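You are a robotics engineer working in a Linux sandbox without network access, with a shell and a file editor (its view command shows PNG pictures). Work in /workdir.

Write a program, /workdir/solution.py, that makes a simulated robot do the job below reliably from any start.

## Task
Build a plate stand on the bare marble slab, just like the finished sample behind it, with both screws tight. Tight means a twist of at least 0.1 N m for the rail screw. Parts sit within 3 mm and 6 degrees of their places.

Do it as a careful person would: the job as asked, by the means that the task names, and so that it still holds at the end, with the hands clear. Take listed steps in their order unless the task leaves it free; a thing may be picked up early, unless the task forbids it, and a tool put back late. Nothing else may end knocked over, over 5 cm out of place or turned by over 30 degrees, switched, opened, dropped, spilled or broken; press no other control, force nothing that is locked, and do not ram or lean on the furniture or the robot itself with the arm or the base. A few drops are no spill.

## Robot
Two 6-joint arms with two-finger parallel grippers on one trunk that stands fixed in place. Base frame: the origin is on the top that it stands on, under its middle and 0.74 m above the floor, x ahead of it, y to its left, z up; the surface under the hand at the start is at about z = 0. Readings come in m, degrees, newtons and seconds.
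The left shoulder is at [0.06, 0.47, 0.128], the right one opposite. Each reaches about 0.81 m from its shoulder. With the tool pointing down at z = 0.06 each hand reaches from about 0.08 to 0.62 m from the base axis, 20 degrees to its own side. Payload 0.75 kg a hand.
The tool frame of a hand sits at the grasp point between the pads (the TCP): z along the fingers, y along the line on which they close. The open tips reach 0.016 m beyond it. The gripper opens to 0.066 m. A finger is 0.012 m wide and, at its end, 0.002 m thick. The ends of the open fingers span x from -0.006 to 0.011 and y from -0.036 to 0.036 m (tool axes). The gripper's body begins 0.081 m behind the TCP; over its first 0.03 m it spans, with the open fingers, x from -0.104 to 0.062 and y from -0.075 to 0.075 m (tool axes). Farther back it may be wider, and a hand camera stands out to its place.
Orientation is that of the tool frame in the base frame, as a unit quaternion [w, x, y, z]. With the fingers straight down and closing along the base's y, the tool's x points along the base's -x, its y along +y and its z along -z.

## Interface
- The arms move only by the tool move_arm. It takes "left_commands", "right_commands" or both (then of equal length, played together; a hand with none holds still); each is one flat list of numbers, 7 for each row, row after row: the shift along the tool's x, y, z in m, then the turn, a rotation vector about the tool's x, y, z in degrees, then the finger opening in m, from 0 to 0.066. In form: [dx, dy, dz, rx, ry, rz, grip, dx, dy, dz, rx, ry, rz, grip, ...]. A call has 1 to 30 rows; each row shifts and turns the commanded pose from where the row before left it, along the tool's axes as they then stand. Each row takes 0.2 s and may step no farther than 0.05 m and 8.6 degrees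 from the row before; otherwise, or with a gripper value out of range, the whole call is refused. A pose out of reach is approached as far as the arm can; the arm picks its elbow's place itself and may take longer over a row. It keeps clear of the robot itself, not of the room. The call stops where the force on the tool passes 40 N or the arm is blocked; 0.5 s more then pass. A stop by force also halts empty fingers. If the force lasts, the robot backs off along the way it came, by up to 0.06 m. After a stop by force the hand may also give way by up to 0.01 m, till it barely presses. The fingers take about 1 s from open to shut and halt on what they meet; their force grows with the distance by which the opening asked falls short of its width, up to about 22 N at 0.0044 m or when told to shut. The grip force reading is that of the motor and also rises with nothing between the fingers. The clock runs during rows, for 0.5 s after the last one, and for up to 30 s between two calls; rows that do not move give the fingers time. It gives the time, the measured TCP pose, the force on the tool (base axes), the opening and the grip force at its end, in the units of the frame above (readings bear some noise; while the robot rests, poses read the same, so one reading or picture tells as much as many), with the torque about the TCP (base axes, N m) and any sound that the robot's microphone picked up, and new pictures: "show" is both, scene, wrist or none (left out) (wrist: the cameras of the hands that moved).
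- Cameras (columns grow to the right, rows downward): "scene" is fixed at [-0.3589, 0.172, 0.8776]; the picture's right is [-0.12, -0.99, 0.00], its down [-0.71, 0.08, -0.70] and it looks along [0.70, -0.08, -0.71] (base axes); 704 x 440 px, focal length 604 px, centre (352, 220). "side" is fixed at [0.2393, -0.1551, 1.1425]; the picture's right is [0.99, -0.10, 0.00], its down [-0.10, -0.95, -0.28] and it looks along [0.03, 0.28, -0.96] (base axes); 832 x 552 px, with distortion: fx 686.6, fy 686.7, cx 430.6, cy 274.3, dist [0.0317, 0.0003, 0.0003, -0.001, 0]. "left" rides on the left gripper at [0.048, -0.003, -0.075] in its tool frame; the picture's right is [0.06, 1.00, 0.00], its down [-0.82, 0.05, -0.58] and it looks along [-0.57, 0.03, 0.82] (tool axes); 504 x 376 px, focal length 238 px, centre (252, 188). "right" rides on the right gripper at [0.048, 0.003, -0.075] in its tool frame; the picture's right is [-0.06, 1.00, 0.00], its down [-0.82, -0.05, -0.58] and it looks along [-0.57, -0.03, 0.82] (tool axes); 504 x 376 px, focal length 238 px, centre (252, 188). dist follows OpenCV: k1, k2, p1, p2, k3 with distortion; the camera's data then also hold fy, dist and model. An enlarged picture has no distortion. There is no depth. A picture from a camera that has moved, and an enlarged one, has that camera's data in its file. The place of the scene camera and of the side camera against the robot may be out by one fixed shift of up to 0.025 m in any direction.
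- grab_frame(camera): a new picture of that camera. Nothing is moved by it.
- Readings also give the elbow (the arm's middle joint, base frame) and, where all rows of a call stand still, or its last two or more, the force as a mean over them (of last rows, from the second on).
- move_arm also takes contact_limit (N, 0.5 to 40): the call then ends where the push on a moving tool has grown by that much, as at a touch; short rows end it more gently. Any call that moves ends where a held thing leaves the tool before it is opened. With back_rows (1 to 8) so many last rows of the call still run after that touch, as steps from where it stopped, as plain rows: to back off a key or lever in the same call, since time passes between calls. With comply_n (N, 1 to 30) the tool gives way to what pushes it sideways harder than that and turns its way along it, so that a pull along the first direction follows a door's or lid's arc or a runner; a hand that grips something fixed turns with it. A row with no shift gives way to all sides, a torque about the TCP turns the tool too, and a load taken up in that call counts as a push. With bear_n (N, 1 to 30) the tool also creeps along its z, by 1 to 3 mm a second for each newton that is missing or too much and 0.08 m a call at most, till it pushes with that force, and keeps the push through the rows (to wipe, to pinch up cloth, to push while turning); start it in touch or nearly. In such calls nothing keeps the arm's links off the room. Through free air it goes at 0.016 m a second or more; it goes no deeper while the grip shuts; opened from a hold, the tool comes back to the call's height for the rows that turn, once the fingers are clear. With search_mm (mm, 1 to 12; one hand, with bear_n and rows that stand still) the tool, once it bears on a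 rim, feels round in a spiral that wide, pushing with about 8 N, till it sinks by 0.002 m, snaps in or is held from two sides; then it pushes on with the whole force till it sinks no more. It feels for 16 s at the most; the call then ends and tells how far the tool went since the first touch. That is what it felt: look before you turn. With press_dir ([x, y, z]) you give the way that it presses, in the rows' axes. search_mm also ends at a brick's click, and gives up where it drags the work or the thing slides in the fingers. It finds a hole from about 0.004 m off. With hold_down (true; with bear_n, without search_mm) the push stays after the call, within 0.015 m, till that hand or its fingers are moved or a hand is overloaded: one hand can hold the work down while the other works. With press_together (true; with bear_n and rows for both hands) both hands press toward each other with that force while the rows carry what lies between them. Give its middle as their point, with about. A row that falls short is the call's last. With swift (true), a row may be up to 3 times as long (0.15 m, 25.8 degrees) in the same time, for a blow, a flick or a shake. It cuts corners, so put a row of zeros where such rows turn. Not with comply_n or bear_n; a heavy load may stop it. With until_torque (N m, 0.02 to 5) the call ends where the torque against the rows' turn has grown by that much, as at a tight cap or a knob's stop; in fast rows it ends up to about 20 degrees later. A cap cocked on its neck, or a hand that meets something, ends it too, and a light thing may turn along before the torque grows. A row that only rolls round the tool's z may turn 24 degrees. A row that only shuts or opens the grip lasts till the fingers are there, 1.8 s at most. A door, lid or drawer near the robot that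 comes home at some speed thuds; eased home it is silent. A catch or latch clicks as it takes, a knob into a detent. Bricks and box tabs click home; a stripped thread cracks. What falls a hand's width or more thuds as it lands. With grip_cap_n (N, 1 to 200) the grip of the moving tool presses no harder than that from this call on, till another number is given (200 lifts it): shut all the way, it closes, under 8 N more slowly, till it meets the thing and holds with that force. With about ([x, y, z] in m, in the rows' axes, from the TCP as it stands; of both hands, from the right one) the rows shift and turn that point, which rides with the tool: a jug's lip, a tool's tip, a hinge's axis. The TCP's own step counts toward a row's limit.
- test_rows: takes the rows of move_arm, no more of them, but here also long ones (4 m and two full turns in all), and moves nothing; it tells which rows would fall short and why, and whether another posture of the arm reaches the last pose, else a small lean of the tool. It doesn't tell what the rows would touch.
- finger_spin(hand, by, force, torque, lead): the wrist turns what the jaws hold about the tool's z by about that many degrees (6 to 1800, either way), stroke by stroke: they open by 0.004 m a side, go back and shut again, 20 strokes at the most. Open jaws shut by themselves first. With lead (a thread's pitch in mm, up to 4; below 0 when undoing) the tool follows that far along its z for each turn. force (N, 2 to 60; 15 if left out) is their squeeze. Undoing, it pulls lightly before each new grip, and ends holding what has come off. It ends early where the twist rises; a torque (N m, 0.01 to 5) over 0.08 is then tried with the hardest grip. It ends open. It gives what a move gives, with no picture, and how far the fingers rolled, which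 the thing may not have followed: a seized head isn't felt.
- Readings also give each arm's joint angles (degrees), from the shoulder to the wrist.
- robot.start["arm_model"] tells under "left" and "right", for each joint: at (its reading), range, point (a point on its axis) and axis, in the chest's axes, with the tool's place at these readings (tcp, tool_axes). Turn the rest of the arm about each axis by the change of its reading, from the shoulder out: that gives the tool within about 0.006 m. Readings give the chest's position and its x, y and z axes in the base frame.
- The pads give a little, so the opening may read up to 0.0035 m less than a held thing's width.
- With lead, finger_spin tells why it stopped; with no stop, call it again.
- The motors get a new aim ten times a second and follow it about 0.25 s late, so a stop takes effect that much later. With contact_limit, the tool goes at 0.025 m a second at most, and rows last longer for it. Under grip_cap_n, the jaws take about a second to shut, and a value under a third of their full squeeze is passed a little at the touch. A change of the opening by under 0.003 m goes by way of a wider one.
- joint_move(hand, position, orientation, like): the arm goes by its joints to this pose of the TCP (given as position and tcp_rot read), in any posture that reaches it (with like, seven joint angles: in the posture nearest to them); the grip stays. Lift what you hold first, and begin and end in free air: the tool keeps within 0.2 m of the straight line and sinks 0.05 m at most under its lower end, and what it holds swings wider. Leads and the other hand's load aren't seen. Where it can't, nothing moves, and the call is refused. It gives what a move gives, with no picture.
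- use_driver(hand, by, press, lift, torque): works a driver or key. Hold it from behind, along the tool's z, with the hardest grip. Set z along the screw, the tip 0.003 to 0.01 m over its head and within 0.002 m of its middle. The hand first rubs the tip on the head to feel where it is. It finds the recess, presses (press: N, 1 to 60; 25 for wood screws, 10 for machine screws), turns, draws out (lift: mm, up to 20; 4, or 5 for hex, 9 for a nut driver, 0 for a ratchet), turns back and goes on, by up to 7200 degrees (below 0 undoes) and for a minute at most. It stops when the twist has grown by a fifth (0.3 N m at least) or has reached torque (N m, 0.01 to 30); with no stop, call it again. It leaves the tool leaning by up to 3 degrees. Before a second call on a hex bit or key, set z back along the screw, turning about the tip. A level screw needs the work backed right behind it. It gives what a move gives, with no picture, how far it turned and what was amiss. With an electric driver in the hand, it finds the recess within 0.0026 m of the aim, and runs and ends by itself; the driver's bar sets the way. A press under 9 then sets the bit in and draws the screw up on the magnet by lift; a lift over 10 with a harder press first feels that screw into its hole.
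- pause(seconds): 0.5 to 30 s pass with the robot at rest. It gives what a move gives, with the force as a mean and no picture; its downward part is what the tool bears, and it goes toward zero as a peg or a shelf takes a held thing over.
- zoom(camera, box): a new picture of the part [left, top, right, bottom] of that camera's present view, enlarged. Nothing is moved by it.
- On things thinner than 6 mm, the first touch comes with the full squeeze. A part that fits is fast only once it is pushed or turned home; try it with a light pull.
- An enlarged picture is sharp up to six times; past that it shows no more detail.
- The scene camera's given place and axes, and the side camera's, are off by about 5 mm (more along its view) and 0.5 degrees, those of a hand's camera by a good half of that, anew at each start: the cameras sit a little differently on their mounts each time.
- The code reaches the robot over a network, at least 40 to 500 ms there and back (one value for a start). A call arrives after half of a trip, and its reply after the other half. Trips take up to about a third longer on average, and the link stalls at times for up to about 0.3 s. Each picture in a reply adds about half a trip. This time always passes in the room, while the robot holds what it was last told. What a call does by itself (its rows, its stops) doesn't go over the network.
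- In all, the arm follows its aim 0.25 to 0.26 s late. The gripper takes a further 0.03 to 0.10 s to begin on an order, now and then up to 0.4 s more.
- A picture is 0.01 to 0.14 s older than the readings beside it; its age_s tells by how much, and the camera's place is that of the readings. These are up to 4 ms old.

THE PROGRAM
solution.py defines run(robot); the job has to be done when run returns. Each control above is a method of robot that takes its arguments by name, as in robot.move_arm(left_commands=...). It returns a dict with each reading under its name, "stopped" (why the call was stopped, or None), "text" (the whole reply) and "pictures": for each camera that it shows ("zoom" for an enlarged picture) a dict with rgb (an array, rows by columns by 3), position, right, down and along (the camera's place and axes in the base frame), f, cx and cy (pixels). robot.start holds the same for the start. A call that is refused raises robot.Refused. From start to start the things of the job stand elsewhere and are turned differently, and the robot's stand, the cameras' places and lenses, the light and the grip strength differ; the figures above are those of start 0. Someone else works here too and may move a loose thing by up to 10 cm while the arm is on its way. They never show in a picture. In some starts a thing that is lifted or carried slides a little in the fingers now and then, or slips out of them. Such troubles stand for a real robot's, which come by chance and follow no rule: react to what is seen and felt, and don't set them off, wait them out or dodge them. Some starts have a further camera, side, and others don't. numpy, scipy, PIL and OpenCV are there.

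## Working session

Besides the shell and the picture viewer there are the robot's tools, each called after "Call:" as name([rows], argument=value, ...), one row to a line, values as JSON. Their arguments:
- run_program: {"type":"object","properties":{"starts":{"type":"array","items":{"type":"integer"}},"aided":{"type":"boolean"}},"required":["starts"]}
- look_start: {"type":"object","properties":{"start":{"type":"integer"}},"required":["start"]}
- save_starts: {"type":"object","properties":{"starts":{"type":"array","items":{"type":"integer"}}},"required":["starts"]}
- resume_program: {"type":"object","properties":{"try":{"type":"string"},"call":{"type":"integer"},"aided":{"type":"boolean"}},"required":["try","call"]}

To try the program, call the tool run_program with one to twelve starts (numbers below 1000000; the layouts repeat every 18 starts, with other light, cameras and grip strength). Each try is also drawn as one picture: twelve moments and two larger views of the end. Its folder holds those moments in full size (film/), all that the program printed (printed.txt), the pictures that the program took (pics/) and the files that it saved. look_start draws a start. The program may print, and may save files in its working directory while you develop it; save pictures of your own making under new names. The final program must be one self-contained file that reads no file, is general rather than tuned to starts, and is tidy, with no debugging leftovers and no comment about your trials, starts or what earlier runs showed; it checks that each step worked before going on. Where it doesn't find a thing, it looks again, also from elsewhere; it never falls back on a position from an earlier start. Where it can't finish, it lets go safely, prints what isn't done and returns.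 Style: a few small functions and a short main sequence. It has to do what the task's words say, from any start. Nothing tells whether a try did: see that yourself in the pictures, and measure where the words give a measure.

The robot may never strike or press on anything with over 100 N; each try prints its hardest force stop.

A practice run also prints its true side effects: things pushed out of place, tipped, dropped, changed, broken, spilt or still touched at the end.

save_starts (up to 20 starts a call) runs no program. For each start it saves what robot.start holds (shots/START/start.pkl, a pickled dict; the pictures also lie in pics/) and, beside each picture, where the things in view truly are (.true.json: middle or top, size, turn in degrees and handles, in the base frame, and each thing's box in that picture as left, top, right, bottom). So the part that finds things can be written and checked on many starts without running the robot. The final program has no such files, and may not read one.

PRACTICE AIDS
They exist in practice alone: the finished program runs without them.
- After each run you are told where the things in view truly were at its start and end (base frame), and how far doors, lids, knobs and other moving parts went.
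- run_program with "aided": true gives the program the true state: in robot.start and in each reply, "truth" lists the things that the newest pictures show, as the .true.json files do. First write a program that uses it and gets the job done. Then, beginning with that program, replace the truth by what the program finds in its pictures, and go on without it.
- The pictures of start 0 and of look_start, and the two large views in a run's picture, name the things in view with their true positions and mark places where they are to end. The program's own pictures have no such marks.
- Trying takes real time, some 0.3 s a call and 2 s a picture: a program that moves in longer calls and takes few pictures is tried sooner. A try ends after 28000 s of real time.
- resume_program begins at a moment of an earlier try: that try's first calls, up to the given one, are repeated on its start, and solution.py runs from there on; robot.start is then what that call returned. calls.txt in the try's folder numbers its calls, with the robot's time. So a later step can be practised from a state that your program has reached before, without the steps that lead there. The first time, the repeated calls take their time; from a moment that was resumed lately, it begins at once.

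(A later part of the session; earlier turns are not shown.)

Call:
run_program(starts=[212,213,214,215,216,217,218,219,220,221,222,223])

```text
start 212: the program ran to its end; ended at 1236 s after 815 calls; force stops 0; side effects: none; picture: runs/063_start212/film.png
truly, at the start (base frame, m): beech rail middle [0.35, 0.306, 0.01], turned -90.0 degrees; short peg middle [0.217, 0.412, 0.039], turned 100.0 degrees; short peg middle [0.223, 0.376, 0.039], turned 100.0 degrees; short peg middle [0.229, 0.341, 0.039], turned 100.0 degrees; short peg middle [0.235, 0.305, 0.039], turned 100.0 degrees; short peg middle [0.241, 0.27, 0.039], turned 100.0 degrees; beech rail middle [0.462, 0.376, 0.01], turned 75.0 degrees; long peg middle [0.265, 0.42, 0.059], turned 100.0 degrees; long peg middle [0.271, 0.384, 0.059], turned 100.0 degrees; long peg middle [0.277, 0.349, 0.059], turned 100.0 degrees; long peg middle [0.283, 0.313, 0.059], turned 100.0 degrees; long peg middle [0.289, 0.278, 0.059], turned 100.0 degrees; cutlery beaker middle [0.483, 0.117, 0.043], turned -61.0 degrees; rail screw middle [0.248, 0.23, 0.022], turned 100.0 degrees; rail screw middle [0.295, 0.238, 0.022], turned 100.0 degrees; bare marble slab middle [0.35, 0.0, 0.016], turned -90.0 degrees
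truly, at the end (base frame, m): beech rail middle [0.392, 0.03, 0.028], turned 90.0 degrees; short peg middle [0.308, -0.046, 0.056], turned 105.0 degrees; short peg middle [0.308, -0.008, 0.056], turned 93.0 degrees; short peg middle [0.307, 0.03, 0.056], turned 93.0 degrees; short peg middle [0.307, 0.067, 0.056], turned 105.0 degrees; short peg middle [0.307, 0.106, 0.055], turned 73.0 degrees; beech rail middle [0.307, 0.03, 0.028], turned -90.0 degrees; long peg middle [0.392, -0.046, 0.076], turned 61.0 degrees; long peg middle [0.392, -0.008, 0.076], turned 91.0 degrees; long peg middle [0.392, 0.03, 0.076], turned 91.0 degrees; long peg middle [0.392, 0.068, 0.075], turned 92.0 degrees; long peg middle [0.391, 0.106, 0.075], turned 59.0 degrees; cutlery beaker middle [0.35, -0.121, 0.061], turned -74.0 degrees; rail screw middle [0.307, 0.134, 0.026], turned 41.0 degrees; rail screw middle [0.391, 0.134, 0.026], turned -121.0 degrees; filter bowl middle [0.36, -0.428, 0.08], turned -90.0 degrees
A screw is tight, with a twist of 0.34 N m.
A screw is tight, with a twist of 0.31 N m.

start 213: the program ran to its end; ended at 1235 s after 819 calls; force stops 0; side effects: none; picture: runs/063_start213/film.png
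truly, at the start (base frame, m): beech rail middle [0.144, 0.225, 0.01], turned 58.0 degrees; short peg middle [0.306, 0.435, 0.039], turned 88.0 degrees; short peg middle [0.305, 0.399, 0.039], turned 88.0 degrees; short peg middle [0.304, 0.363, 0.039], turned 88.0 degrees; short peg middle [0.303, 0.327, 0.039], turned 88.0 degrees; short peg middle [0.302, 0.291, 0.039], turned 88.0 degrees; beech rail middle [0.536, 0.348, 0.01], turned 68.0 degrees; long peg middle [0.354, 0.433, 0.059], turned 88.0 degrees; long peg middle [0.353, 0.397, 0.059], turned 88.0 degrees; long peg middle [0.352, 0.361, 0.059], turned 88.0 degrees; long peg middle [0.351, 0.325, 0.059], turned 88.0 degrees; long peg middle [0.35, 0.289, 0.059], turned 88.0 degrees; cutlery beaker middle [0.509, 0.159, 0.043], turned 107.0 degrees; rail screw middle [0.301, 0.251, 0.022], turned 88.0 degrees; rail screw middle [0.349, 0.249, 0.022], turned 88.0 degrees; filter bowl middle [0.36, -0.428, 0.08], turned -90.0 degrees
truly, at the end (base frame, m): beech rail middle [0.305, 0.03, 0.028], turned 91.0 degrees; short peg middle [0.306, -0.046, 0.056], turned 108.0 degrees; short peg middle [0.306, -0.008, 0.056], turned 91.0 degrees; short peg middle [0.305, 0.03, 0.056], turned 93.0 degrees; short peg middle [0.305, 0.068, 0.055], turned 107.0 degrees; short peg middle [0.304, 0.106, 0.055], turned 60.0 degrees; beech rail middle [0.39, 0.031, 0.028], turned -90.0 degrees; long peg middle [0.391, -0.045, 0.076], turned 112.0 degrees; long peg middle [0.391, -0.007, 0.076], turned 90.0 degrees; long peg middle [0.39, 0.031, 0.076], turned 78.0 degrees; long peg middle [0.39, 0.069, 0.076], turned 91.0 degrees; long peg middle [0.39, 0.107, 0.075], turned 46.0 degrees; cutlery beaker middle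 [0.349, -0.12, 0.061], turned 78.0 degrees; rail screw middle [0.305, 0.135, 0.026], turned 15.0 degrees; rail screw middle [0.389, 0.135, 0.026], turned -111.0 degrees; filter bowl middle [0.36, -0.428, 0.08], turned -90.0 degrees
That did not work: the fingers missed the head of the screw
A screw is tight, with a twist of 0.37 N m.
A screw is tight, with a twist of 0.32 N m.

start 214: the program ran to its end; ended at 1125 s after 740 calls; force stops 0; side effects: none; picture: runs/063_start214/film.png
truly, at the start (base frame, m): beech rail middle [0.434, 0.301, 0.01], turned -83.0 degrees; short peg middle [0.289, 0.382, 0.039], turned 87.0 degrees; short peg middle [0.287, 0.346, 0.039], turned 87.0 degrees; short peg middle [0.285, 0.31, 0.039], turned 87.0 degrees; short peg middle [0.283, 0.274, 0.039], turned 87.0 degrees; short peg middle [0.281, 0.238, 0.039], turned 87.0 degrees; beech rail middle [0.498, 0.327, 0.01], turned -95.0 degrees; long peg middle [0.337, 0.38, 0.059], turned 87.0 degrees; long peg middle [0.335, 0.344, 0.059], turned 87.0 degrees; long peg middle [0.333, 0.308, 0.059], turned 87.0 degrees; long peg middle [0.331, 0.272, 0.059], turned 87.0 degrees; long peg middle [0.329, 0.236, 0.059], turned 87.0 degrees; cutlery beaker middle [0.161, 0.162, 0.043], turned -171.0 degrees; rail screw middle [0.279, 0.199, 0.022], turned 87.0 degrees; rail screw middle [0.327, 0.196, 0.022], turned 87.0 degrees; filter bowl middle [0.36, -0.428, 0.08], turned -90.0 degrees
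truly, at the end (base frame, m): beech rail middle [0.392, 0.031, 0.028], turned -90.0 degrees; short peg middle [0.307, -0.046, 0.056], turned 106.0 degrees; short peg middle [0.307, -0.008, 0.056], turned 91.0 degrees; short peg middle [0.307, 0.029, 0.056], turned 90.0 degrees; short peg middle [0.308, 0.067, 0.056], turned 91.0 degrees; short peg middle [0.307, 0.106, 0.055], turned 60.0 degrees; beech rail middle [0.307, 0.03, 0.028], turned -90.0 degrees; long peg middle [0.392, -0.045, 0.076], turned 110.0 degrees; long peg middle [0.392, -0.007, 0.076], turned 92.0 degrees; long peg middle [0.392, 0.031, 0.076], turned 91.0 degrees; long peg middle [0.392, 0.069, 0.075], turned 91.0 degrees; long peg middle [0.392, 0.107, 0.075], turned 61.0 degrees; cutlery beaker middle [0.35, -0.121, 0.061], turned -172.0 degrees; rail screw middle [0.307, 0.134, 0.026], turned 24.0 degrees; rail screw middle [0.391, 0.134, 0.026], turned -179.0 degrees; filter bowl middle [0.36, -0.428, 0.08], turned -90.0 degrees
A screw is tight, with a twist of 0.34 N m.
A screw is tight, with a twist of 0.37 N m.

start 215: the program ran to its end; ended at 1271 s after 811 calls; force stops 0; side effects: none; picture: runs/063_start215/film.png
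truly, at the start (base frame, m): beech rail middle [0.226, 0.381, 0.01], turned -100.0 degrees; short peg middle [0.301, 0.448, 0.039], turned 91.0 degrees; short peg middle [0.301, 0.412, 0.039], turned 91.0 degrees; short peg middle [0.302, 0.376, 0.039], turned 91.0 degrees; short peg middle [0.302, 0.34, 0.039], turned 91.0 degrees; short peg middle [0.303, 0.304, 0.039], turned 91.0 degrees; beech rail middle [0.498, 0.278, 0.01], turned -56.0 degrees; long peg middle [0.349, 0.449, 0.059], turned 91.0 degrees; long peg middle [0.349, 0.413, 0.059], turned 91.0 degrees; long peg middle [0.35, 0.377, 0.059], turned 91.0 degrees; long peg middle [0.35, 0.341, 0.059], turned 91.0 degrees; long peg middle [0.351, 0.305, 0.059], turned 91.0 degrees; cutlery beaker middle [0.491, 0.129, 0.043], turned -168.0 degrees; rail screw middle [0.304, 0.264, 0.022], turned 91.0 degrees; rail screw middle [0.352, 0.265, 0.022], turned 91.0 degrees; filter bowl middle [0.36, -0.428, 0.08], turned -90.0 degrees
truly, at the end (base frame, m): beech rail middle [0.392, 0.03, 0.028], turned -90.0 degrees; short peg middle [0.307, -0.046, 0.056], turned 107.0 degrees; short peg middle [0.308, -0.008, 0.056], turned 93.0 degrees; short peg middle [0.308, 0.03, 0.056], turned 105.0 degrees; short peg middle [0.308, 0.067, 0.056], turned 105.0 degrees; short peg middle [0.308, 0.106, 0.055], turned 45.0 degrees; beech rail middle [0.308, 0.03, 0.028], turned -90.0 degrees; long peg middle [0.392, -0.046, 0.076], turned 126.0 degrees; long peg middle [0.392, -0.008, 0.076], turned 91.0 degrees; long peg middle [0.392, 0.03, 0.076], turned 90.0 degrees; long peg middle [0.393, 0.068, 0.076], turned 90.0 degrees; long peg middle [0.393, 0.106, 0.075], turned 47.0 degrees; cutlery beaker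 middle [0.35, -0.121, 0.061], turned 177.0 degrees; rail screw middle [0.308, 0.134, 0.026], turned 30.0 degrees; rail screw middle [0.392, 0.134, 0.026], turned -107.0 degrees; filter bowl middle [0.36, -0.428, 0.08], turned -90.0 degrees
A screw is tight, with a twist of 0.33 N m.
A screw is tight, with a twist of 0.30 N m.

start 216: the program ran to its end; ended at 1117 s after 698 calls; force stops 1, the hardest at 40 N; side effects: none; picture: runs/063_start216/film.png
truly, at the start (base frame, m): beech rail middle [0.41, 0.314, 0.01], turned 90.0 degrees; short peg middle [0.198, 0.403, 0.039], turned 104.0 degrees; short peg middle [0.207, 0.368, 0.039], turned 104.0 degrees; short peg middle [0.216, 0.333, 0.039], turned 104.0 degrees; short peg middle [0.224, 0.298, 0.039], turned 104.0 degrees; short peg middle [0.233, 0.264, 0.039], turned 104.0 degrees; beech rail middle [0.556, 0.374, 0.01], turned -83.0 degrees; long peg middle [0.245, 0.415, 0.059], turned 104.0 degrees; long peg middle [0.254, 0.38, 0.059], turned 104.0 degrees; long peg middle [0.262, 0.345, 0.059], turned 104.0 degrees; long peg middle [0.271, 0.31, 0.059], turned 104.0 degrees; long peg middle [0.28, 0.275, 0.059], turned 104.0 degrees; cutlery beaker middle [0.487, 0.129, 0.043], turned -62.0 degrees; rail screw middle [0.243, 0.225, 0.022], turned 104.0 degrees; rail screw middle [0.289, 0.236, 0.022], turned 104.0 degrees; filter bowl middle [0.36, -0.428, 0.08], turned -90.0 degrees
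truly, at the end (base frame, m): beech rail middle [0.307, 0.03, 0.028], turned 90.0 degrees; short peg middle [0.307, -0.045, 0.056], turned 90.0 degrees; short peg middle [0.307, -0.008, 0.056], turned 90.0 degrees; short peg middle [0.307, 0.03, 0.056], turned 104.0 degrees; short peg middle [0.307, 0.068, 0.056], turned 105.0 degrees; short peg middle [0.307, 0.106, 0.055], turned 76.0 degrees; beech rail middle [0.391, 0.031, 0.028], turned -90.0 degrees; long peg middle [0.392, -0.045, 0.076], turned 120.0 degrees; long peg middle [0.391, -0.007, 0.076], turned 90.0 degrees; long peg middle [0.391, 0.031, 0.076], turned 91.0 degrees; long peg middle [0.391, 0.069, 0.076], turned 90.0 degrees; long peg middle [0.391, 0.107, 0.075], turned 75.0 degrees; cutlery beaker middle [0.35, -0.12, 0.061], turned -76.0 degrees; rail screw middle [0.306, 0.135, 0.026], turned 44.0 degrees; rail screw middle [0.39, 0.135, 0.026], turned -103.0 degrees; filter bowl middle [0.36, -0.428, 0.08], turned -90.0 degrees
That did not work: stopped in row 3 (left hand): the force on the tool passed its limit at 40 N (the readings are from after the stop); the commanded pose is now the measured one
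A screw is tight, with a twist of 0.34 N m.
A screw is tight, with a twist of 0.32 N m.

start 217: the program ran to its end; ended at 1327 s after 889 calls; force stops 0; side effects: none; picture: runs/063_start217/film.png
truly, at the start (base frame, m): beech rail middle [0.41, 0.288, 0.01], turned -79.0 degrees; short peg middle [0.29, 0.451, 0.039], turned 79.0 degrees; short peg middle [0.283, 0.416, 0.039], turned 79.0 degrees; short peg middle [0.276, 0.381, 0.039], turned 79.0 degrees; short peg middle [0.269, 0.346, 0.039], turned 79.0 degrees; short peg middle [0.262, 0.31, 0.039], turned 79.0 degrees; beech rail middle [0.561, 0.346, 0.01], turned -100.0 degrees; long peg middle [0.337, 0.442, 0.059], turned 79.0 degrees; long peg middle [0.33, 0.407, 0.059], turned 79.0 degrees; long peg middle [0.323, 0.371, 0.059], turned 79.0 degrees; long peg middle [0.316, 0.336, 0.059], turned 79.0 degrees; long peg middle [0.309, 0.301, 0.059], turned 79.0 degrees; cutlery beaker middle [0.512, 0.102, 0.043], turned -29.0 degrees; rail screw middle [0.254, 0.271, 0.022], turned 79.0 degrees; rail screw middle [0.301, 0.262, 0.022], turned 79.0 degrees; filter bowl middle [0.36, -0.428, 0.08], turned -90.0 degrees
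truly, at the end (base frame, m): beech rail middle [0.306, 0.03, 0.028], turned -89.0 degrees; short peg middle [0.307, -0.046, 0.056], turned -45.0 degrees; short peg middle [0.306, -0.008, 0.056], turned -43.0 degrees; short peg middle [0.306, 0.03, 0.056], turned 90.0 degrees; short peg middle [0.305, 0.068, 0.056], turned 106.0 degrees; short peg middle [0.305, 0.106, 0.055], turned 48.0 degrees; beech rail middle [0.39, 0.031, 0.028], turned 91.0 degrees; long peg middle [0.391, -0.045, 0.076], turned 127.0 degrees; long peg middle [0.39, -0.007, 0.076], turned 91.0 degrees; long peg middle [0.39, 0.031, 0.076], turned 92.0 degrees; long peg middle [0.39, 0.069, 0.076], turned 92.0 degrees; long peg middle [0.389, 0.107, 0.075], turned 46.0 degrees; cutlery beaker middle [0.35, -0.121, 0.061], turned -43.0 degrees; rail screw middle [0.304, 0.134, 0.026], turned 23.0 degrees; rail screw middle [0.388, 0.136, 0.026], turned -107.0 degrees; filter bowl middle [0.36, -0.428, 0.08], turned -90.0 degrees
A screw is tight, with a twist of 0.39 N m.
A screw is tight, with a twist of 0.34 N m.
That did not work: the fingers met something beside the peg
That did not work: the peg is not seen on the rail

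start 218: the program ran to its end; ended at 1473 s after 798 calls; force stops 0; side effects: none; picture: runs/063_start218/film.png
truly, at the start (base frame, m): beech rail middle [0.082, 0.241, 0.01], turned -112.0 degrees; short peg middle [0.299, 0.454, 0.039], turned 87.0 degrees; short peg middle [0.298, 0.418, 0.039], turned 87.0 degrees; short peg middle [0.296, 0.382, 0.039], turned 87.0 degrees; short peg middle [0.294, 0.346, 0.039], turned 87.0 degrees; short peg middle [0.292, 0.31, 0.039], turned 87.0 degrees; beech rail middle [0.464, 0.287, 0.01], turned -106.0 degrees; long peg middle [0.347, 0.451, 0.059], turned 87.0 degrees; long peg middle [0.345, 0.416, 0.059], turned 87.0 degrees; long peg middle [0.344, 0.38, 0.059], turned 87.0 degrees; long peg middle [0.342, 0.344, 0.059], turned 87.0 degrees; long peg middle [0.34, 0.308, 0.059], turned 87.0 degrees; cutlery beaker middle [0.491, 0.096, 0.043], turned 83.0 degrees; rail screw middle [0.29, 0.27, 0.022], turned 87.0 degrees; rail screw middle [0.338, 0.268, 0.022], turned 87.0 degrees; filter bowl middle [0.36, -0.428, 0.08], turned -90.0 degrees
truly, at the end (base frame, m): beech rail middle [0.308, 0.03, 0.028], turned -90.0 degrees; short peg middle [0.308, -0.046, 0.056], turned 106.0 degrees; short peg middle [0.308, -0.008, 0.056], turned 105.0 degrees; short peg middle [0.308, 0.03, 0.056], turned 90.0 degrees; short peg middle [0.308, 0.068, 0.056], turned 91.0 degrees; short peg middle [0.308, 0.106, 0.055], turned 44.0 degrees; beech rail middle [0.391, 0.03, 0.028], turned -89.0 degrees; long peg middle [0.392, -0.046, 0.076], turned 127.0 degrees; long peg middle [0.391, -0.008, 0.076], turned 92.0 degrees; long peg middle [0.391, 0.03, 0.076], turned 91.0 degrees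; long peg middle [0.391, 0.068, 0.075], turned 91.0 degrees; long peg middle [0.39, 0.106, 0.075], turned 45.0 degrees; cutlery beaker middle [0.35, -0.121, 0.061], turned 69.0 degrees; rail screw middle [0.307, 0.134, 0.026], turned 24.0 degrees; rail screw middle [0.391, 0.135, 0.026], turned -122.0 degrees; filter bowl middle [0.36, -0.428, 0.08], turned -90.0 degrees
That did not work: the rail is not where it was
A screw is tight, with a twist of 0.43 N m.
A screw is tight, with a twist of 0.30 N m.

start 219: the program ran to its end; ended at 1212 s after 765 calls; force stops 0; side effects: none; picture: runs/063_start219/film.png
truly, at the start (base frame, m): beech rail middle [0.369, 0.336, 0.01], turned -80.0 degrees; short peg middle [0.222, 0.416, 0.039], turned 68.0 degrees; short peg middle [0.209, 0.383, 0.039], turned 68.0 degrees; short peg middle [0.195, 0.349, 0.039], turned 68.0 degrees; short peg middle [0.182, 0.316, 0.039], turned 68.0 degrees; short peg middle [0.169, 0.282, 0.039], turned 68.0 degrees; beech rail middle [0.501, 0.375, 0.01], turned -70.0 degrees; long peg middle [0.267, 0.398, 0.059], turned 68.0 degrees; long peg middle [0.253, 0.365, 0.059], turned 68.0 degrees; long peg middle [0.24, 0.331, 0.059], turned 68.0 degrees; long peg middle [0.227, 0.298, 0.059], turned 68.0 degrees; long peg middle [0.213, 0.265, 0.059], turned 68.0 degrees; cutlery beaker middle [0.537, 0.137, 0.043], turned 82.0 degrees; rail screw middle [0.154, 0.245, 0.022], turned 68.0 degrees; rail screw middle [0.199, 0.227, 0.022], turned 68.0 degrees; filter bowl middle [0.36, -0.428, 0.08], turned -90.0 degrees
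truly, at the end (base frame, m): beech rail middle [0.392, 0.03, 0.028], turned -90.0 degrees; short peg middle [0.308, -0.046, 0.056], turned 105.0 degrees; short peg middle [0.308, -0.008, 0.056], turned 105.0 degrees; short peg middle [0.308, 0.03, 0.056], turned 105.0 degrees; short peg middle [0.308, 0.068, 0.056], turned 104.0 degrees; short peg middle [0.308, 0.106, 0.055], turned 75.0 degrees; beech rail middle [0.308, 0.03, 0.028], turned -90.0 degrees; long peg middle [0.392, -0.046, 0.076], turned 128.0 degrees; long peg middle [0.392, -0.008, 0.076], turned 90.0 degrees; long peg middle [0.392, 0.03, 0.076], turned 90.0 degrees; long peg middle [0.392, 0.068, 0.076], turned 90.0 degrees; long peg middle [0.392, 0.106, 0.075], turned 46.0 degrees; cutlery beaker middle [0.35, -0.122, 0.061], turned 52.0 degrees; rail screw middle [0.308, 0.134, 0.026], turned 25.0 degrees; rail screw middle [0.392, 0.134, 0.026], turned -112.0 degrees; filter bowl middle [0.36, -0.428, 0.08], turned -90.0 degrees
That did not work: the beaker is not where it was
A screw is tight, with a twist of 0.35 N m.
A screw is tight, with a twist of 0.36 N m.

start 220: the program ran to its end; ended at 1471 s after 774 calls; force stops 0; side effects: none; picture: runs/063_start220/film.png
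truly, at the start (base frame, m): beech rail middle [0.39, 0.305, 0.01], turned -90.0 degrees; short peg middle [0.283, 0.45, 0.039], turned 91.0 degrees; short peg middle [0.283, 0.414, 0.039], turned 91.0 degrees; short peg middle [0.284, 0.378, 0.039], turned 91.0 degrees; short peg middle [0.285, 0.342, 0.039], turned 91.0 degrees; short peg middle [0.286, 0.306, 0.039], turned 91.0 degrees; beech rail middle [0.515, 0.365, 0.01], turned 116.0 degrees; long peg middle [0.331, 0.452, 0.059], turned 91.0 degrees; long peg middle [0.331, 0.416, 0.059], turned 91.0 degrees; long peg middle [0.332, 0.38, 0.059], turned 91.0 degrees; long peg middle [0.333, 0.344, 0.059], turned 91.0 degrees; long peg middle [0.334, 0.308, 0.059], turned 91.0 degrees; cutlery beaker middle [0.491, 0.203, 0.043], turned 139.0 degrees; rail screw middle [0.287, 0.266, 0.022], turned 91.0 degrees; rail screw middle [0.335, 0.268, 0.022], turned 91.0 degrees; filter bowl middle [0.36, -0.428, 0.08], turned -90.0 degrees
truly, at the end (base frame, m): beech rail middle [0.307, 0.03, 0.028], turned 90.0 degrees; short peg middle [0.307, -0.046, 0.056], turned 105.0 degrees; short peg middle [0.307, -0.008, 0.056], turned 90.0 degrees; short peg middle [0.307, 0.03, 0.056], turned 92.0 degrees; short peg middle [0.307, 0.068, 0.055], turned 105.0 degrees; short peg middle [0.307, 0.106, 0.055], turned 46.0 degrees; beech rail middle [0.392, 0.03, 0.028], turned 90.0 degrees; long peg middle [0.392, -0.046, 0.076], turned 128.0 degrees; long peg middle [0.392, -0.008, 0.076], turned 105.0 degrees; long peg middle [0.392, 0.03, 0.076], turned 93.0 degrees; long peg middle [0.392, 0.068, 0.076], turned 91.0 degrees; long peg middle [0.392, 0.106, 0.075], turned 45.0 degrees; cutlery beaker middle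 [0.35, -0.12, 0.061], turned 108.0 degrees; rail screw middle [0.307, 0.134, 0.026], turned 14.0 degrees; rail screw middle [0.391, 0.135, 0.026], turned -103.0 degrees; filter bowl middle [0.36, -0.428, 0.08], turned -90.0 degrees
A screw is tight, with a twist of 0.30 N m.
A screw is tight, with a twist of 0.32 N m.

start 221: the program ran to its end; ended at 1485 s after 1014 calls; force stops 0; side effects: none; picture: runs/063_start221/film.png
truly, at the start (base frame, m): beech rail middle [0.361, 0.354, 0.01], turned -94.0 degrees; short peg middle [0.179, 0.393, 0.039], turned 91.0 degrees; short peg middle [0.179, 0.357, 0.039], turned 91.0 degrees; short peg middle [0.18, 0.321, 0.039], turned 91.0 degrees; short peg middle [0.18, 0.285, 0.039], turned 91.0 degrees; short peg middle [0.181, 0.249, 0.039], turned 91.0 degrees; beech rail middle [0.505, 0.309, 0.01], turned -71.0 degrees; long peg middle [0.227, 0.393, 0.059], turned 91.0 degrees; long peg middle [0.227, 0.357, 0.059], turned 91.0 degrees; long peg middle [0.228, 0.321, 0.059], turned 91.0 degrees; long peg middle [0.228, 0.285, 0.059], turned 91.0 degrees; long peg middle [0.229, 0.249, 0.059], turned 91.0 degrees; cutlery beaker middle [0.491, 0.115, 0.043], turned -62.0 degrees; rail screw middle [0.181, 0.209, 0.022], turned 91.0 degrees; rail screw middle [0.229, 0.209, 0.022], turned 91.0 degrees; filter bowl middle [0.36, -0.428, 0.08], turned -90.0 degrees
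truly, at the end (base frame, m): beech rail middle [0.389, 0.032, 0.028], turned -89.0 degrees; short peg middle [0.306, -0.045, 0.056], turned 104.0 degrees; short peg middle [0.306, -0.007, 0.056], turned 109.0 degrees; short peg middle [0.305, 0.031, 0.056], turned 92.0 degrees; short peg middle [0.305, 0.069, 0.055], turned 91.0 degrees; short peg middle [0.305, 0.107, 0.055], turned 76.0 degrees; beech rail middle [0.306, 0.031, 0.028], turned -90.0 degrees; long peg middle [0.39, -0.044, 0.076], turned 112.0 degrees; long peg middle [0.39, -0.006, 0.075], turned 92.0 degrees; long peg middle [0.389, 0.032, 0.075], turned 91.0 degrees; long peg middle [0.389, 0.07, 0.075], turned 92.0 degrees; long peg middle [0.389, 0.108, 0.075], turned 75.0 degrees; cutlery beaker middle [0.349, -0.12, 0.061], turned -76.0 degrees; rail screw middle [0.304, 0.134, 0.026], turned 30.0 degrees; rail screw middle [0.388, 0.136, 0.026], turned -144.0 degrees; filter bowl middle [0.36, -0.428, 0.08], turned -90.0 degrees
That did not work: the fingers missed the head of the screw
That did not work: the fingers missed the head of the screw
A screw is tight, with a twist of 0.60 N m.
A screw is tight, with a twist of 0.31 N m.

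start 222: the program ran to its end; ended at 1775 s after 1003 calls; force stops 0; side effects: none; picture: runs/063_start222/film.png
truly, at the start (base frame, m): beech rail middle [0.236, 0.393, 0.01], turned 64.0 degrees; short peg middle [0.415, 0.39, 0.039], turned 65.0 degrees; short peg middle [0.399, 0.358, 0.039], turned 65.0 degrees; short peg middle [0.384, 0.325, 0.039], turned 65.0 degrees; short peg middle [0.369, 0.293, 0.039], turned 65.0 degrees; short peg middle [0.354, 0.26, 0.039], turned 65.0 degrees; beech rail middle [0.539, 0.296, 0.01], turned -85.0 degrees; long peg middle [0.458, 0.37, 0.059], turned 65.0 degrees; long peg middle [0.443, 0.337, 0.059], turned 65.0 degrees; long peg middle [0.428, 0.305, 0.059], turned 65.0 degrees; long peg middle [0.412, 0.272, 0.059], turned 65.0 degrees; long peg middle [0.397, 0.24, 0.059], turned 65.0 degrees; cutlery beaker middle [0.483, 0.119, 0.043], turned -61.0 degrees; rail screw middle [0.337, 0.224, 0.022], turned 65.0 degrees; rail screw middle [0.38, 0.203, 0.022], turned 65.0 degrees; bare marble slab middle [0.35, 0.0, 0.016], turned -90.0 degrees
truly, at the end (base frame, m): beech rail middle [0.393, 0.029, 0.028], turned -90.0 degrees; short peg middle [0.308, -0.046, 0.056], turned -49.0 degrees; short peg middle [0.309, -0.008, 0.056], turned -43.0 degrees; short peg middle [0.309, 0.029, 0.056], turned -45.0 degrees; short peg middle [0.31, 0.067, 0.056], turned 89.0 degrees; short peg middle [0.309, 0.106, 0.055], turned 30.0 degrees; beech rail middle [0.309, 0.03, 0.028], turned -91.0 degrees; long peg middle [0.393, -0.047, 0.076], turned 127.0 degrees; long peg middle [0.393, -0.008, 0.076], turned -61.0 degrees; long peg middle [0.393, 0.029, 0.076], turned 91.0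 degrees; long peg middle [0.393, 0.067, 0.076], turned 92.0 degrees; long peg middle [0.393, 0.105, 0.075], turned 29.0 degrees; cutlery beaker middle [0.35, -0.121, 0.061], turned -75.0 degrees; rail screw middle [0.309, 0.134, 0.026], turned 28.0 degrees; rail screw middle [0.393, 0.134, 0.026], turned -113.0 degrees; filter bowl middle [0.36, -0.428, 0.08], turned -90.0 degrees
A screw is tight, with a twist of 0.37 N m.
That did not work: the screwdriver has slid far in the fingers
A screw is tight, with a twist of 0.30 N m.

start 223: the program ran to its end; ended at 1326 s after 876 calls; force stops 0; side effects: none; picture: runs/063_start223/film.png
truly, at the start (base frame, m): beech rail middle [0.523, 0.302, 0.01], turned 107.0 degrees; short peg middle [0.266, 0.426, 0.039], turned 88.0 degrees; short peg middle [0.264, 0.391, 0.039], turned 88.0 degrees; short peg middle [0.263, 0.355, 0.039], turned 88.0 degrees; short peg middle [0.262, 0.319, 0.039], turned 88.0 degrees; short peg middle [0.26, 0.283, 0.039], turned 88.0 degrees; beech rail middle [0.404, 0.311, 0.01], turned -83.0 degrees; long peg middle [0.314, 0.425, 0.059], turned 88.0 degrees; long peg middle [0.312, 0.389, 0.059], turned 88.0 degrees; long peg middle [0.311, 0.353, 0.059], turned 88.0 degrees; long peg middle [0.31, 0.317, 0.059], turned 88.0 degrees; long peg middle [0.308, 0.281, 0.059], turned 88.0 degrees; cutlery beaker middle [0.545, 0.123, 0.043], turned 69.0 degrees; rail screw middle [0.259, 0.243, 0.022], turned 88.0 degrees; rail screw middle [0.307, 0.241, 0.022], turned 88.0 degrees; bare marble slab middle [0.35, 0.0, 0.016], turned -90.0 degrees
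truly, at the end (base frame, m): beech rail middle [0.393, 0.03, 0.028], turned 90.0 degrees; short peg middle [0.309, -0.046, 0.056], turned 108.0 degrees; short peg middle [0.309, -0.008, 0.056], turned 108.0 degrees; short peg middle [0.309, 0.03, 0.056], turned 107.0 degrees; short peg middle [0.309, 0.068, 0.056], turned 91.0 degrees; short peg middle [0.309, 0.106, 0.055], turned 78.0 degrees; beech rail middle [0.309, 0.03, 0.028], turned -90.0 degrees; long peg middle [0.392, -0.046, 0.076], turned 114.0 degrees; long peg middle [0.393, -0.008, 0.076], turned 88.0 degrees; long peg middle [0.393, 0.03, 0.076], turned 92.0 degrees; long peg middle [0.393, 0.068, 0.076], turned 92.0 degrees; long peg middle [0.393, 0.105, 0.075], turned 60.0 degrees; cutlery beaker middle [0.35, -0.121, 0.061], turned 38.0 degrees; rail screw middle [0.309, 0.134, 0.026], turned 26.0 degrees; rail screw middle [0.393, 0.134, 0.026], turned -106.0 degrees; filter bowl middle [0.36, -0.428, 0.08], turned -90.0 degrees
A screw is tight, with a twist of 0.30 N m.
A screw is tight, with a twist of 0.36 N m.
```

View /workdir/runs/063_start221/film.png

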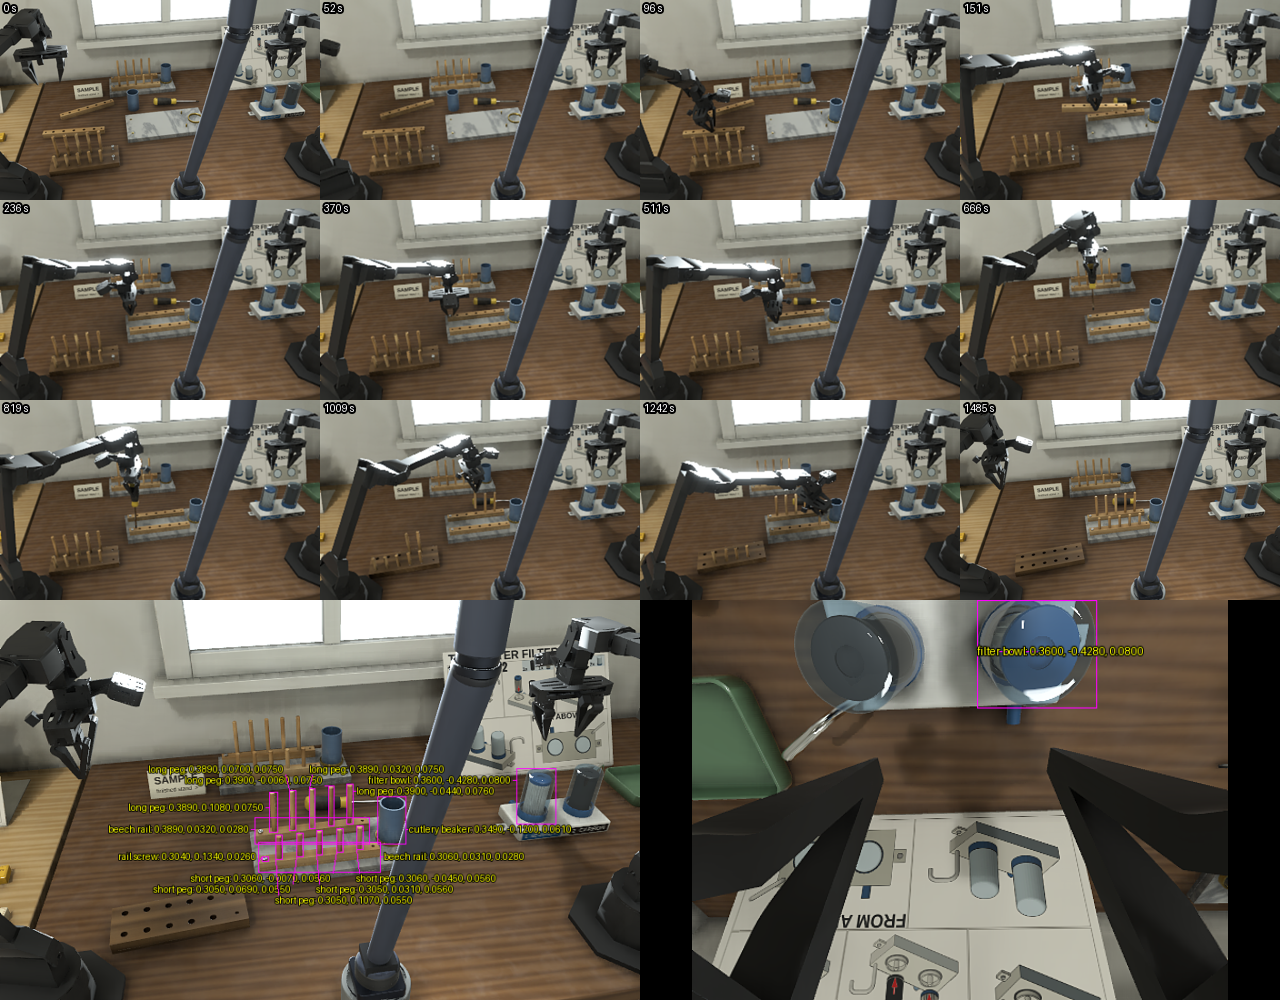

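```bash
cd /workdir; cat tmp/slabmove.py; ls runs/063_start221/film; cat shots/5/pics/000_scene.true.json | head -c 2500
```

```text
import sys,glob,pickle,numpy as np
for r in sorted(sum([glob.glob('runs/'+p) for p in sys.argv[1:]],[])):
    d=pickle.load(open(r+'/log.pkl','rb')); marks=[(int(l.split()[0]),' '.join(l.split()[2:])) for l in open(r+'/trace.txt') if '===' in l]
    last={}; out=[]
    for i,(n,k,rep) in enumerate(d['log']):
        for t in rep.get('truth') or []:
            if t['name']=='rail screw' and abs(t['centre'][2]-0.029)<0.0045 and t['centre'][0]>0.19 and t['centre'][1]<0.195:
                key=round((t['centre'][0]-0.012)/0.09); p=np.array(t['centre'][:2])*1000
                key=next((k for k in last if np.linalg.norm(last[k][1]-p)<30),len(last))
                if key in last and key==0 and np.linalg.norm(p-last[key][1])>1.9:
                    out.append('%d-%d %s %s'%(last[key][0],i+1,[m for c,m in marks if c<=last[key][0]][-1],(p-last[key][1]).round()))
                last[key]=(i+1,p)
    print(r[5:],'; '.join(out))
00_0s.png
01_52s.png
02_96s.png
03_151s.png
04_236s.png
05_370s.png
06_511s.png
07_666s.png
08_819s.png
09_1009s.png
10_1242s.png
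11_1485s.png
{"time_s": 0.0, "things": [{"name": "beech rail", "centre": [0.361, 0.354, 0.01], "size": [0.23, 0.022, 0.02], "yaw": -94.0, "tilt": 0, "foot_top_z": [0.0, 0.02], "box": [225, 243, 350, 275]}, {"name": "short peg", "centre": [0.179, 0.393, 0.039], "size": [0.01, 0.01, 0.065], "yaw": 91.0, "tilt": 0, "foot_top_z": [0.006, 0.071], "box": [237, 322, 247, 344]}, {"name": "short peg", "centre": [0.179, 0.357, 0.039], "size": [0.01, 0.01, 0.065], "yaw": 91.0, "tilt": 0, "foot_top_z": [0.006, 0.071], "box": [259, 324, 269, 345]}, {"name": "short peg", "centre": [0.18, 0.321, 0.039], "size": [0.01, 0.01, 0.065], "yaw": 91.0, "tilt": 0, "foot_top_z": [0.006, 0.071], "box": [282, 326, 291, 347]}, {"name": "short peg", "centre": [0.18, 0.285, 0.039], "size": [0.01, 0.01, 0.065], "yaw": 91.0, "tilt": 0, "foot_top_z": [0.006, 0.071], "box": [305, 328, 313, 349]}, {"name": "short peg", "centre": [0.181, 0.249, 0.039], "size": [0.01, 0.01, 0.065], "yaw": 91.0, "tilt": 0, "foot_top_z": [0.006, 0.071], "box": [328, 330, 335, 351]}, {"name": "beech rail", "centre": [0.505, 0.309, 0.01], "size": [0.23, 0.022, 0.02], "yaw": -71.0, "tilt": 0, "foot_top_z": [0.0, 0.02], "box": [264, 187, 380, 220]}, {"name": "long peg", "centre": [0.227, 0.393, 0.059], "size": [0.01, 0.01, 0.105], "yaw": 91.0, "tilt": 0, "foot_top_z": [0.006, 0.111], "box": [240, 282, 253, 318]}, {"name": "long peg", "centre": [0.227, 0.357, 0.059], "size": [0.01, 0.01, 0.105], "yaw": 91.0, "tilt": 0, "foot_top_z": [0.006, 0.111], "box": [262, 284, 274, 320]}, {"name": "long peg", "centre": [0.228, 0.321, 0.059], "size": [0.01, 0.01, 0.105], "yaw": 91.0, "tilt": 0, "foot_top_z": [0.006, 0.111], "box": [285, 286, 296, 322]}, {"name": "long peg", "centre": [0.228, 0.285, 0.059], "size": [0.01, 0.01, 0.105], "yaw":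 91.0, "tilt": 0, "foot_top_z": [0.006, 0.111], "box": [308, 288, 317, 324]}, {"name": "long peg", "centre": [0.229, 0.249, 0.059], "size": [0.01, 0.01, 0.105], "yaw": 91.0, "tilt": 0, "foot_top_z": [0.006, 0.111], "box": [331, 289, 338, 325]}, {"name": "cutlery beaker", "centre": [0.491, 0.115, 0.043], "size": [0.05, 0.05, 0.085], "yaw": -62.0, "tilt": 0, "foot_top_z": [0.0, 0.085], "box": [408, 180, 438, 229]}, {"name": "rail screw", "centre": [0.181, 0.209, 0.022], "size": [0.011, 0.011, 0.032], "yaw": 91.0, "tilt": 0, "foot_top_z": [0.006, 0.038], "box": [353, 342, 360, 352]}, {"name": "rail screw", "centre": [0.229, 0.209, 0.022], "size": [0.011, 0.011, 0.032], "yaw": 91.0, "tilt": 0, "foot_top_z": 
```

```bash
cd /workdir && for s in 216 217 221 213; do echo == $s; grep -n joint_move runs/063_start$s/calls.txt | tr '\n' ';'; echo; python3 - <<EOF
import glob
looks=[];p=0
L=[l.split() for l in open('runs/063_start$s/calls.txt')]
pics=sorted((int(f.split('/')[-1].split('_')[0]),f.split('_')[-1][:-4]) for f in glob.glob('runs/063_start$s/pics/*.png') if not f.split('/')[-1].startswith('000'))
for l in L:
    t=float(l[1])
    if l[3]=='zoom' or (l[3]=='move_arm' and t-p<1.02): looks.append(int(l[0]))
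    p=t
print(len(looks),len(pics))
jm=[int(l[0]) for l in L if l[3]=='joint_move'][1:]
for j in jm:
    k=sum(c<j for c in looks); print(j,[(c,n) for c,n in zip(looks[k-3:k+3],pics[k-3:k+3])])
EOF
done
```

```text
== 216
1:1 0.8 s joint_move;138:138 216.8 s joint_move;
107 107
138 [(121, (148, 'left')), (129, (157, 'left')), (130, (158, 'zoom')), (141, (171, 'left')), (142, (172, 'zoom')), (152, (183, 'left'))]
== 217
1:1 0.8 s joint_move;751:751 1140.3 s joint_move;819:819 1232.8 s joint_move;
138 136
751 [(732, (800, 'left')), (740, (804, 'left')), (744, (816, 'left')), (755, (819, 'left')), (758, (822, 'left')), (761, (825, 'left'))]
819 [(807, (877, 'left')), (815, (885, 'left')), (816, (892, 'left')), (823, (898, 'left')), (830, (908, 'left')), (836, (914, 'left'))]
== 221
1:1 1.3 s joint_move;172:172 266.8 s joint_move;298:298 498.6 s joint_move;
143 140
172 [(143, (175, 'left')), (145, (208, 'left')), (169, (211, 'left')), (174, (264, 'left')), (176, (266, 'left')), (224, (284, 'left'))]
298 [(264, (345, 'left')), (266, (348, 'left')), (295, (389, 'left')), (300, (391, 'left')), (302, (407, 'left')), (341, (409, 'left'))]
== 213
1:1 0.8 s joint_move;275:275 442.0 s joint_move;
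126 124
275 [(251, (294, 'left')), (253, (321, 'left')), (272, (324, 'left')), (278, (376, 'left')), (281, (378, 'left')), (329, (394, 'left'))]
```

```bash
cd /workdir && cmp solution.py old/solution_1400.py && echo same && wc -l solution.py && python3 -m py_compile solution.py && echo compiled && grep -nE "open\(|np\.load|imread|imwrite|pickle|truth|\.save\(" solution.py; ls; ls -d */063* 2>/dev/null | head -20
```

```text
same
1534 solution.py
compiled
__pycache__
old
pics
runs
shots
solution.py
src
start0
tmp
trace.txt
runs/063_start212
runs/063_start213
runs/063_start214
runs/063_start215
runs/063_start216
runs/063_start217
runs/063_start218
runs/063_start219
runs/063_start220
runs/063_start221
runs/063_start222
runs/063_start223
```

```bash
cd /workdir && grep -nE "#" solution.py | head -80; echo; tail -n 90 solution.py
```

```text
15:# Sizes in m. Poses are 4 x 4 matrices; the frame of a part lies in the middle of its underside.
28:# ---------------------------------------------------------------- geometry
75:# ---------------------------------------------------------------- arm
294:# ---------------------------------------------------------------- pictures
296:# How what lies outside an edge differs from the inside: in brightness, in red over blue, in strength of colour.
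536:# ---------------------------------------------------------------- things
751:# ---------------------------------------------------------------- moving among the things
859:# ---------------------------------------------------------------- calibrating on the slab, and finding the parts
983:# ---------------------------------------------------------------- taking a part
1109:# ---------------------------------------------------------------- putting it in its place
1198:# ---------------------------------------------------------------- running the screws down by hand
1200:STROKE = (135, -135)  # the wrist's roll in degrees at the start and at the end of a stroke
1201:HEAD, BESIDE = 0.004, -0.015  # the height of a screw's head, and where the rail is touched beside it
1271:# ---------------------------------------------------------------- the screwdriver
1273:PRESS, TWIST = 10.0, 0.3  # its push in N, and the twist in N m that it gives a screw
1274:SLACK = np.radians(8.5)  # how far askew the pads let it lie
1275:LANE = 0.16  # the middle of the free table between the slab and the sample, from the slab's middle
1457:# ---------------------------------------------------------------- the job

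    take_driver(bench)
    swing_upright(bench)
    for screw in bench.screws:
        if not screw.tight:
            drive(bench, screw)
    put_back(bench)
    survey(bench, [driver])
    off = to_vector(inv(driver.home @ driver.centre) @ driver.pose @ driver.centre)
    if norm(off[:3]) > 0.047 or norm(off[3:]) > np.radians(28):
        raise Trouble("the screwdriver is not back in its place")


# ---------------------------------------------------------------- the job

PARKED = tool_pose((0.31, 0.4, 0.27), -90)


def put_down(bench):
    """Puts what the hand holds back where it was taken."""
    arm, part = bench.arm, bench.held
    if part is bench.driver:
        return put_back(bench)
    bench.travel(shift(z=0.025) @ part.taken_at, LOW)
    arm.move(part.taken_at, 0.2, free=False)
    part.base, part.seat = part.origin
    let_go(arm, part)


def back_off(bench):
    """Gets the hand into free air after something went wrong. A thing from the table goes back, for a fresh grip."""
    arm, part = bench.arm, bench.held
    with suppress(Trouble):
        arm.fingers(arm.grip)
    if part and arm.opening < part.width / 2:
        part.base, part.seat = part.origin
    if not bench.held:
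        arm.fingers(min(OPEN, max(arm.opening + 0.012, LOOSE_GRIP)))
    arm.move(within_reach(shift(z=0.03) @ arm.pose), 0.4, free=False)
    arm.anchor()
    if bench.held and part.origin[0] is TABLE:
        put_down(bench)


def attempt(step, bench, *parts):
    """Does a step, and goes back over it if it did not work."""
    for count in range(6):
        try:
            if count:
                back_off(bench)
            if bench.slab.lost:
                bench.slab.seat, bench.slab.lost = levelled(find_slab(bench).pose), False
            return step(bench, *parts)
        except (Trouble, bench.arm.robot.Refused) as trouble:
            print("That did not work:", trouble)
    raise Trouble("giving up")


def set_aside(bench):
    """Lets go safely, and draws the hand clear."""
    back_off(bench)
    if bench.held:
        put_down(bench)
    bench.travel(PARKED, HIGH)


def build(bench):
    park_right_arm(bench.arm.robot)
    study_slab(bench)
    survey(bench, [bench.beaker, *bench.rails, bench.block])
    for part in (bench.beaker, *bench.rails):
        attempt(mount, bench, part)
    for screw in bench.screws:
        attempt(mount, bench, screw)
        attempt(run_down, bench, screw)
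    attempt(tighten, bench)
    for peg in bench.pegs:
        attempt(mount, bench, peg)
    bench.travel(PARKED, HIGH)


def run(robot):
    bench = Bench(Arm(robot))
    try:
        build(bench)
    except (Trouble, robot.Refused) as trouble:
        undone = [f"placing a {part.name}" for part in bench.parts if not part.placed]
        undone += ["tightening a screw" for screw in bench.screws if not screw.tight]
        print(f"Stopped ({trouble}). Not done:", ", ".join(undone))
        with suppress(Trouble, robot.Refused):
            set_aside(bench)
```

```bash
cd /workdir && for s in 212 213 214 215 216 217 218 219 220 221 222 223; do echo "== $s"; cat runs/063_start$s/printed.txt | head -20; done; ls runs/063_start216
```

```text
== 212
A screw is tight, with a twist of 0.34 N m.
A screw is tight, with a twist of 0.31 N m.
== 213
That did not work: the fingers missed the head of the screw
A screw is tight, with a twist of 0.37 N m.
A screw is tight, with a twist of 0.32 N m.
== 214
A screw is tight, with a twist of 0.34 N m.
A screw is tight, with a twist of 0.37 N m.
== 215
A screw is tight, with a twist of 0.33 N m.
A screw is tight, with a twist of 0.30 N m.
== 216
That did not work: stopped in row 3 (left hand): the force on the tool passed its limit at 40 N (the readings are from after the stop); the commanded pose is now the measured one
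A screw is tight, with a twist of 0.34 N m.
A screw is tight, with a twist of 0.32 N m.
== 217
A screw is tight, with a twist of 0.39 N m.
A screw is tight, with a twist of 0.34 N m.
That did not work: the fingers met something beside the peg
That did not work: the peg is not seen on the rail
== 218
That did not work: the rail is not where it was
A screw is tight, with a twist of 0.43 N m.
A screw is tight, with a twist of 0.30 N m.
== 219
That did not work: the beaker is not where it was
A screw is tight, with a twist of 0.35 N m.
A screw is tight, with a twist of 0.36 N m.
== 220
A screw is tight, with a twist of 0.30 N m.
A screw is tight, with a twist of 0.32 N m.
== 221
That did not work: the fingers missed the head of the screw
That did not work: the fingers missed the head of the screw
A screw is tight, with a twist of 0.60 N m.
A screw is tight, with a twist of 0.31 N m.
== 222
A screw is tight, with a twist of 0.37 N m.
That did not work: the screwdriver has slid far in the fingers
A screw is tight, with a twist of 0.30 N m.
== 223
A screw is tight, with a twist of 0.30 N m.
A screw is tight, with a twist of 0.36 N m.
calls.txt
film
film.png
pics
printed.txt
solution.py
```

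```bash
cd /workdir && grep -n -iE "stop|force" runs/063_start216/calls.txt | cut -c1-220 | head -20; echo; head -5 runs/063_start216/calls.txt | cut -c1-300; wc -l runs/063_start216/calls.txt; cat tmp/pics.py
```

```text
1 0.8 s joint_move
2 4.5 s move_arm
3 5.3 s move_arm
4 7.3 s move_arm
5 8.1 s move_arm
698 runs/063_start216/calls.txt
import sys,glob,cv2,numpy as np
exec('def sheet'+open('/workdir/tmp/off.py').read().split('def sheet')[1].split('def commands')[0])
run=glob.glob('/workdir/runs/'+sys.argv[1]+'*')[0]; ims=[]
for a in sys.argv[4:]:
    f=glob.glob(f'{run}/pics/{int(a):03d}_*.png')[0]; im=cv2.imread(f); k=float(sys.argv[3]); im=cv2.resize(im,None,fx=k,fy=k,interpolation=cv2.INTER_AREA)
    cv2.putText(im,a,(4,16),0,.6,(0,255,255),2); ims.append(im)
sheet(ims,int(sys.argv[2]))
```

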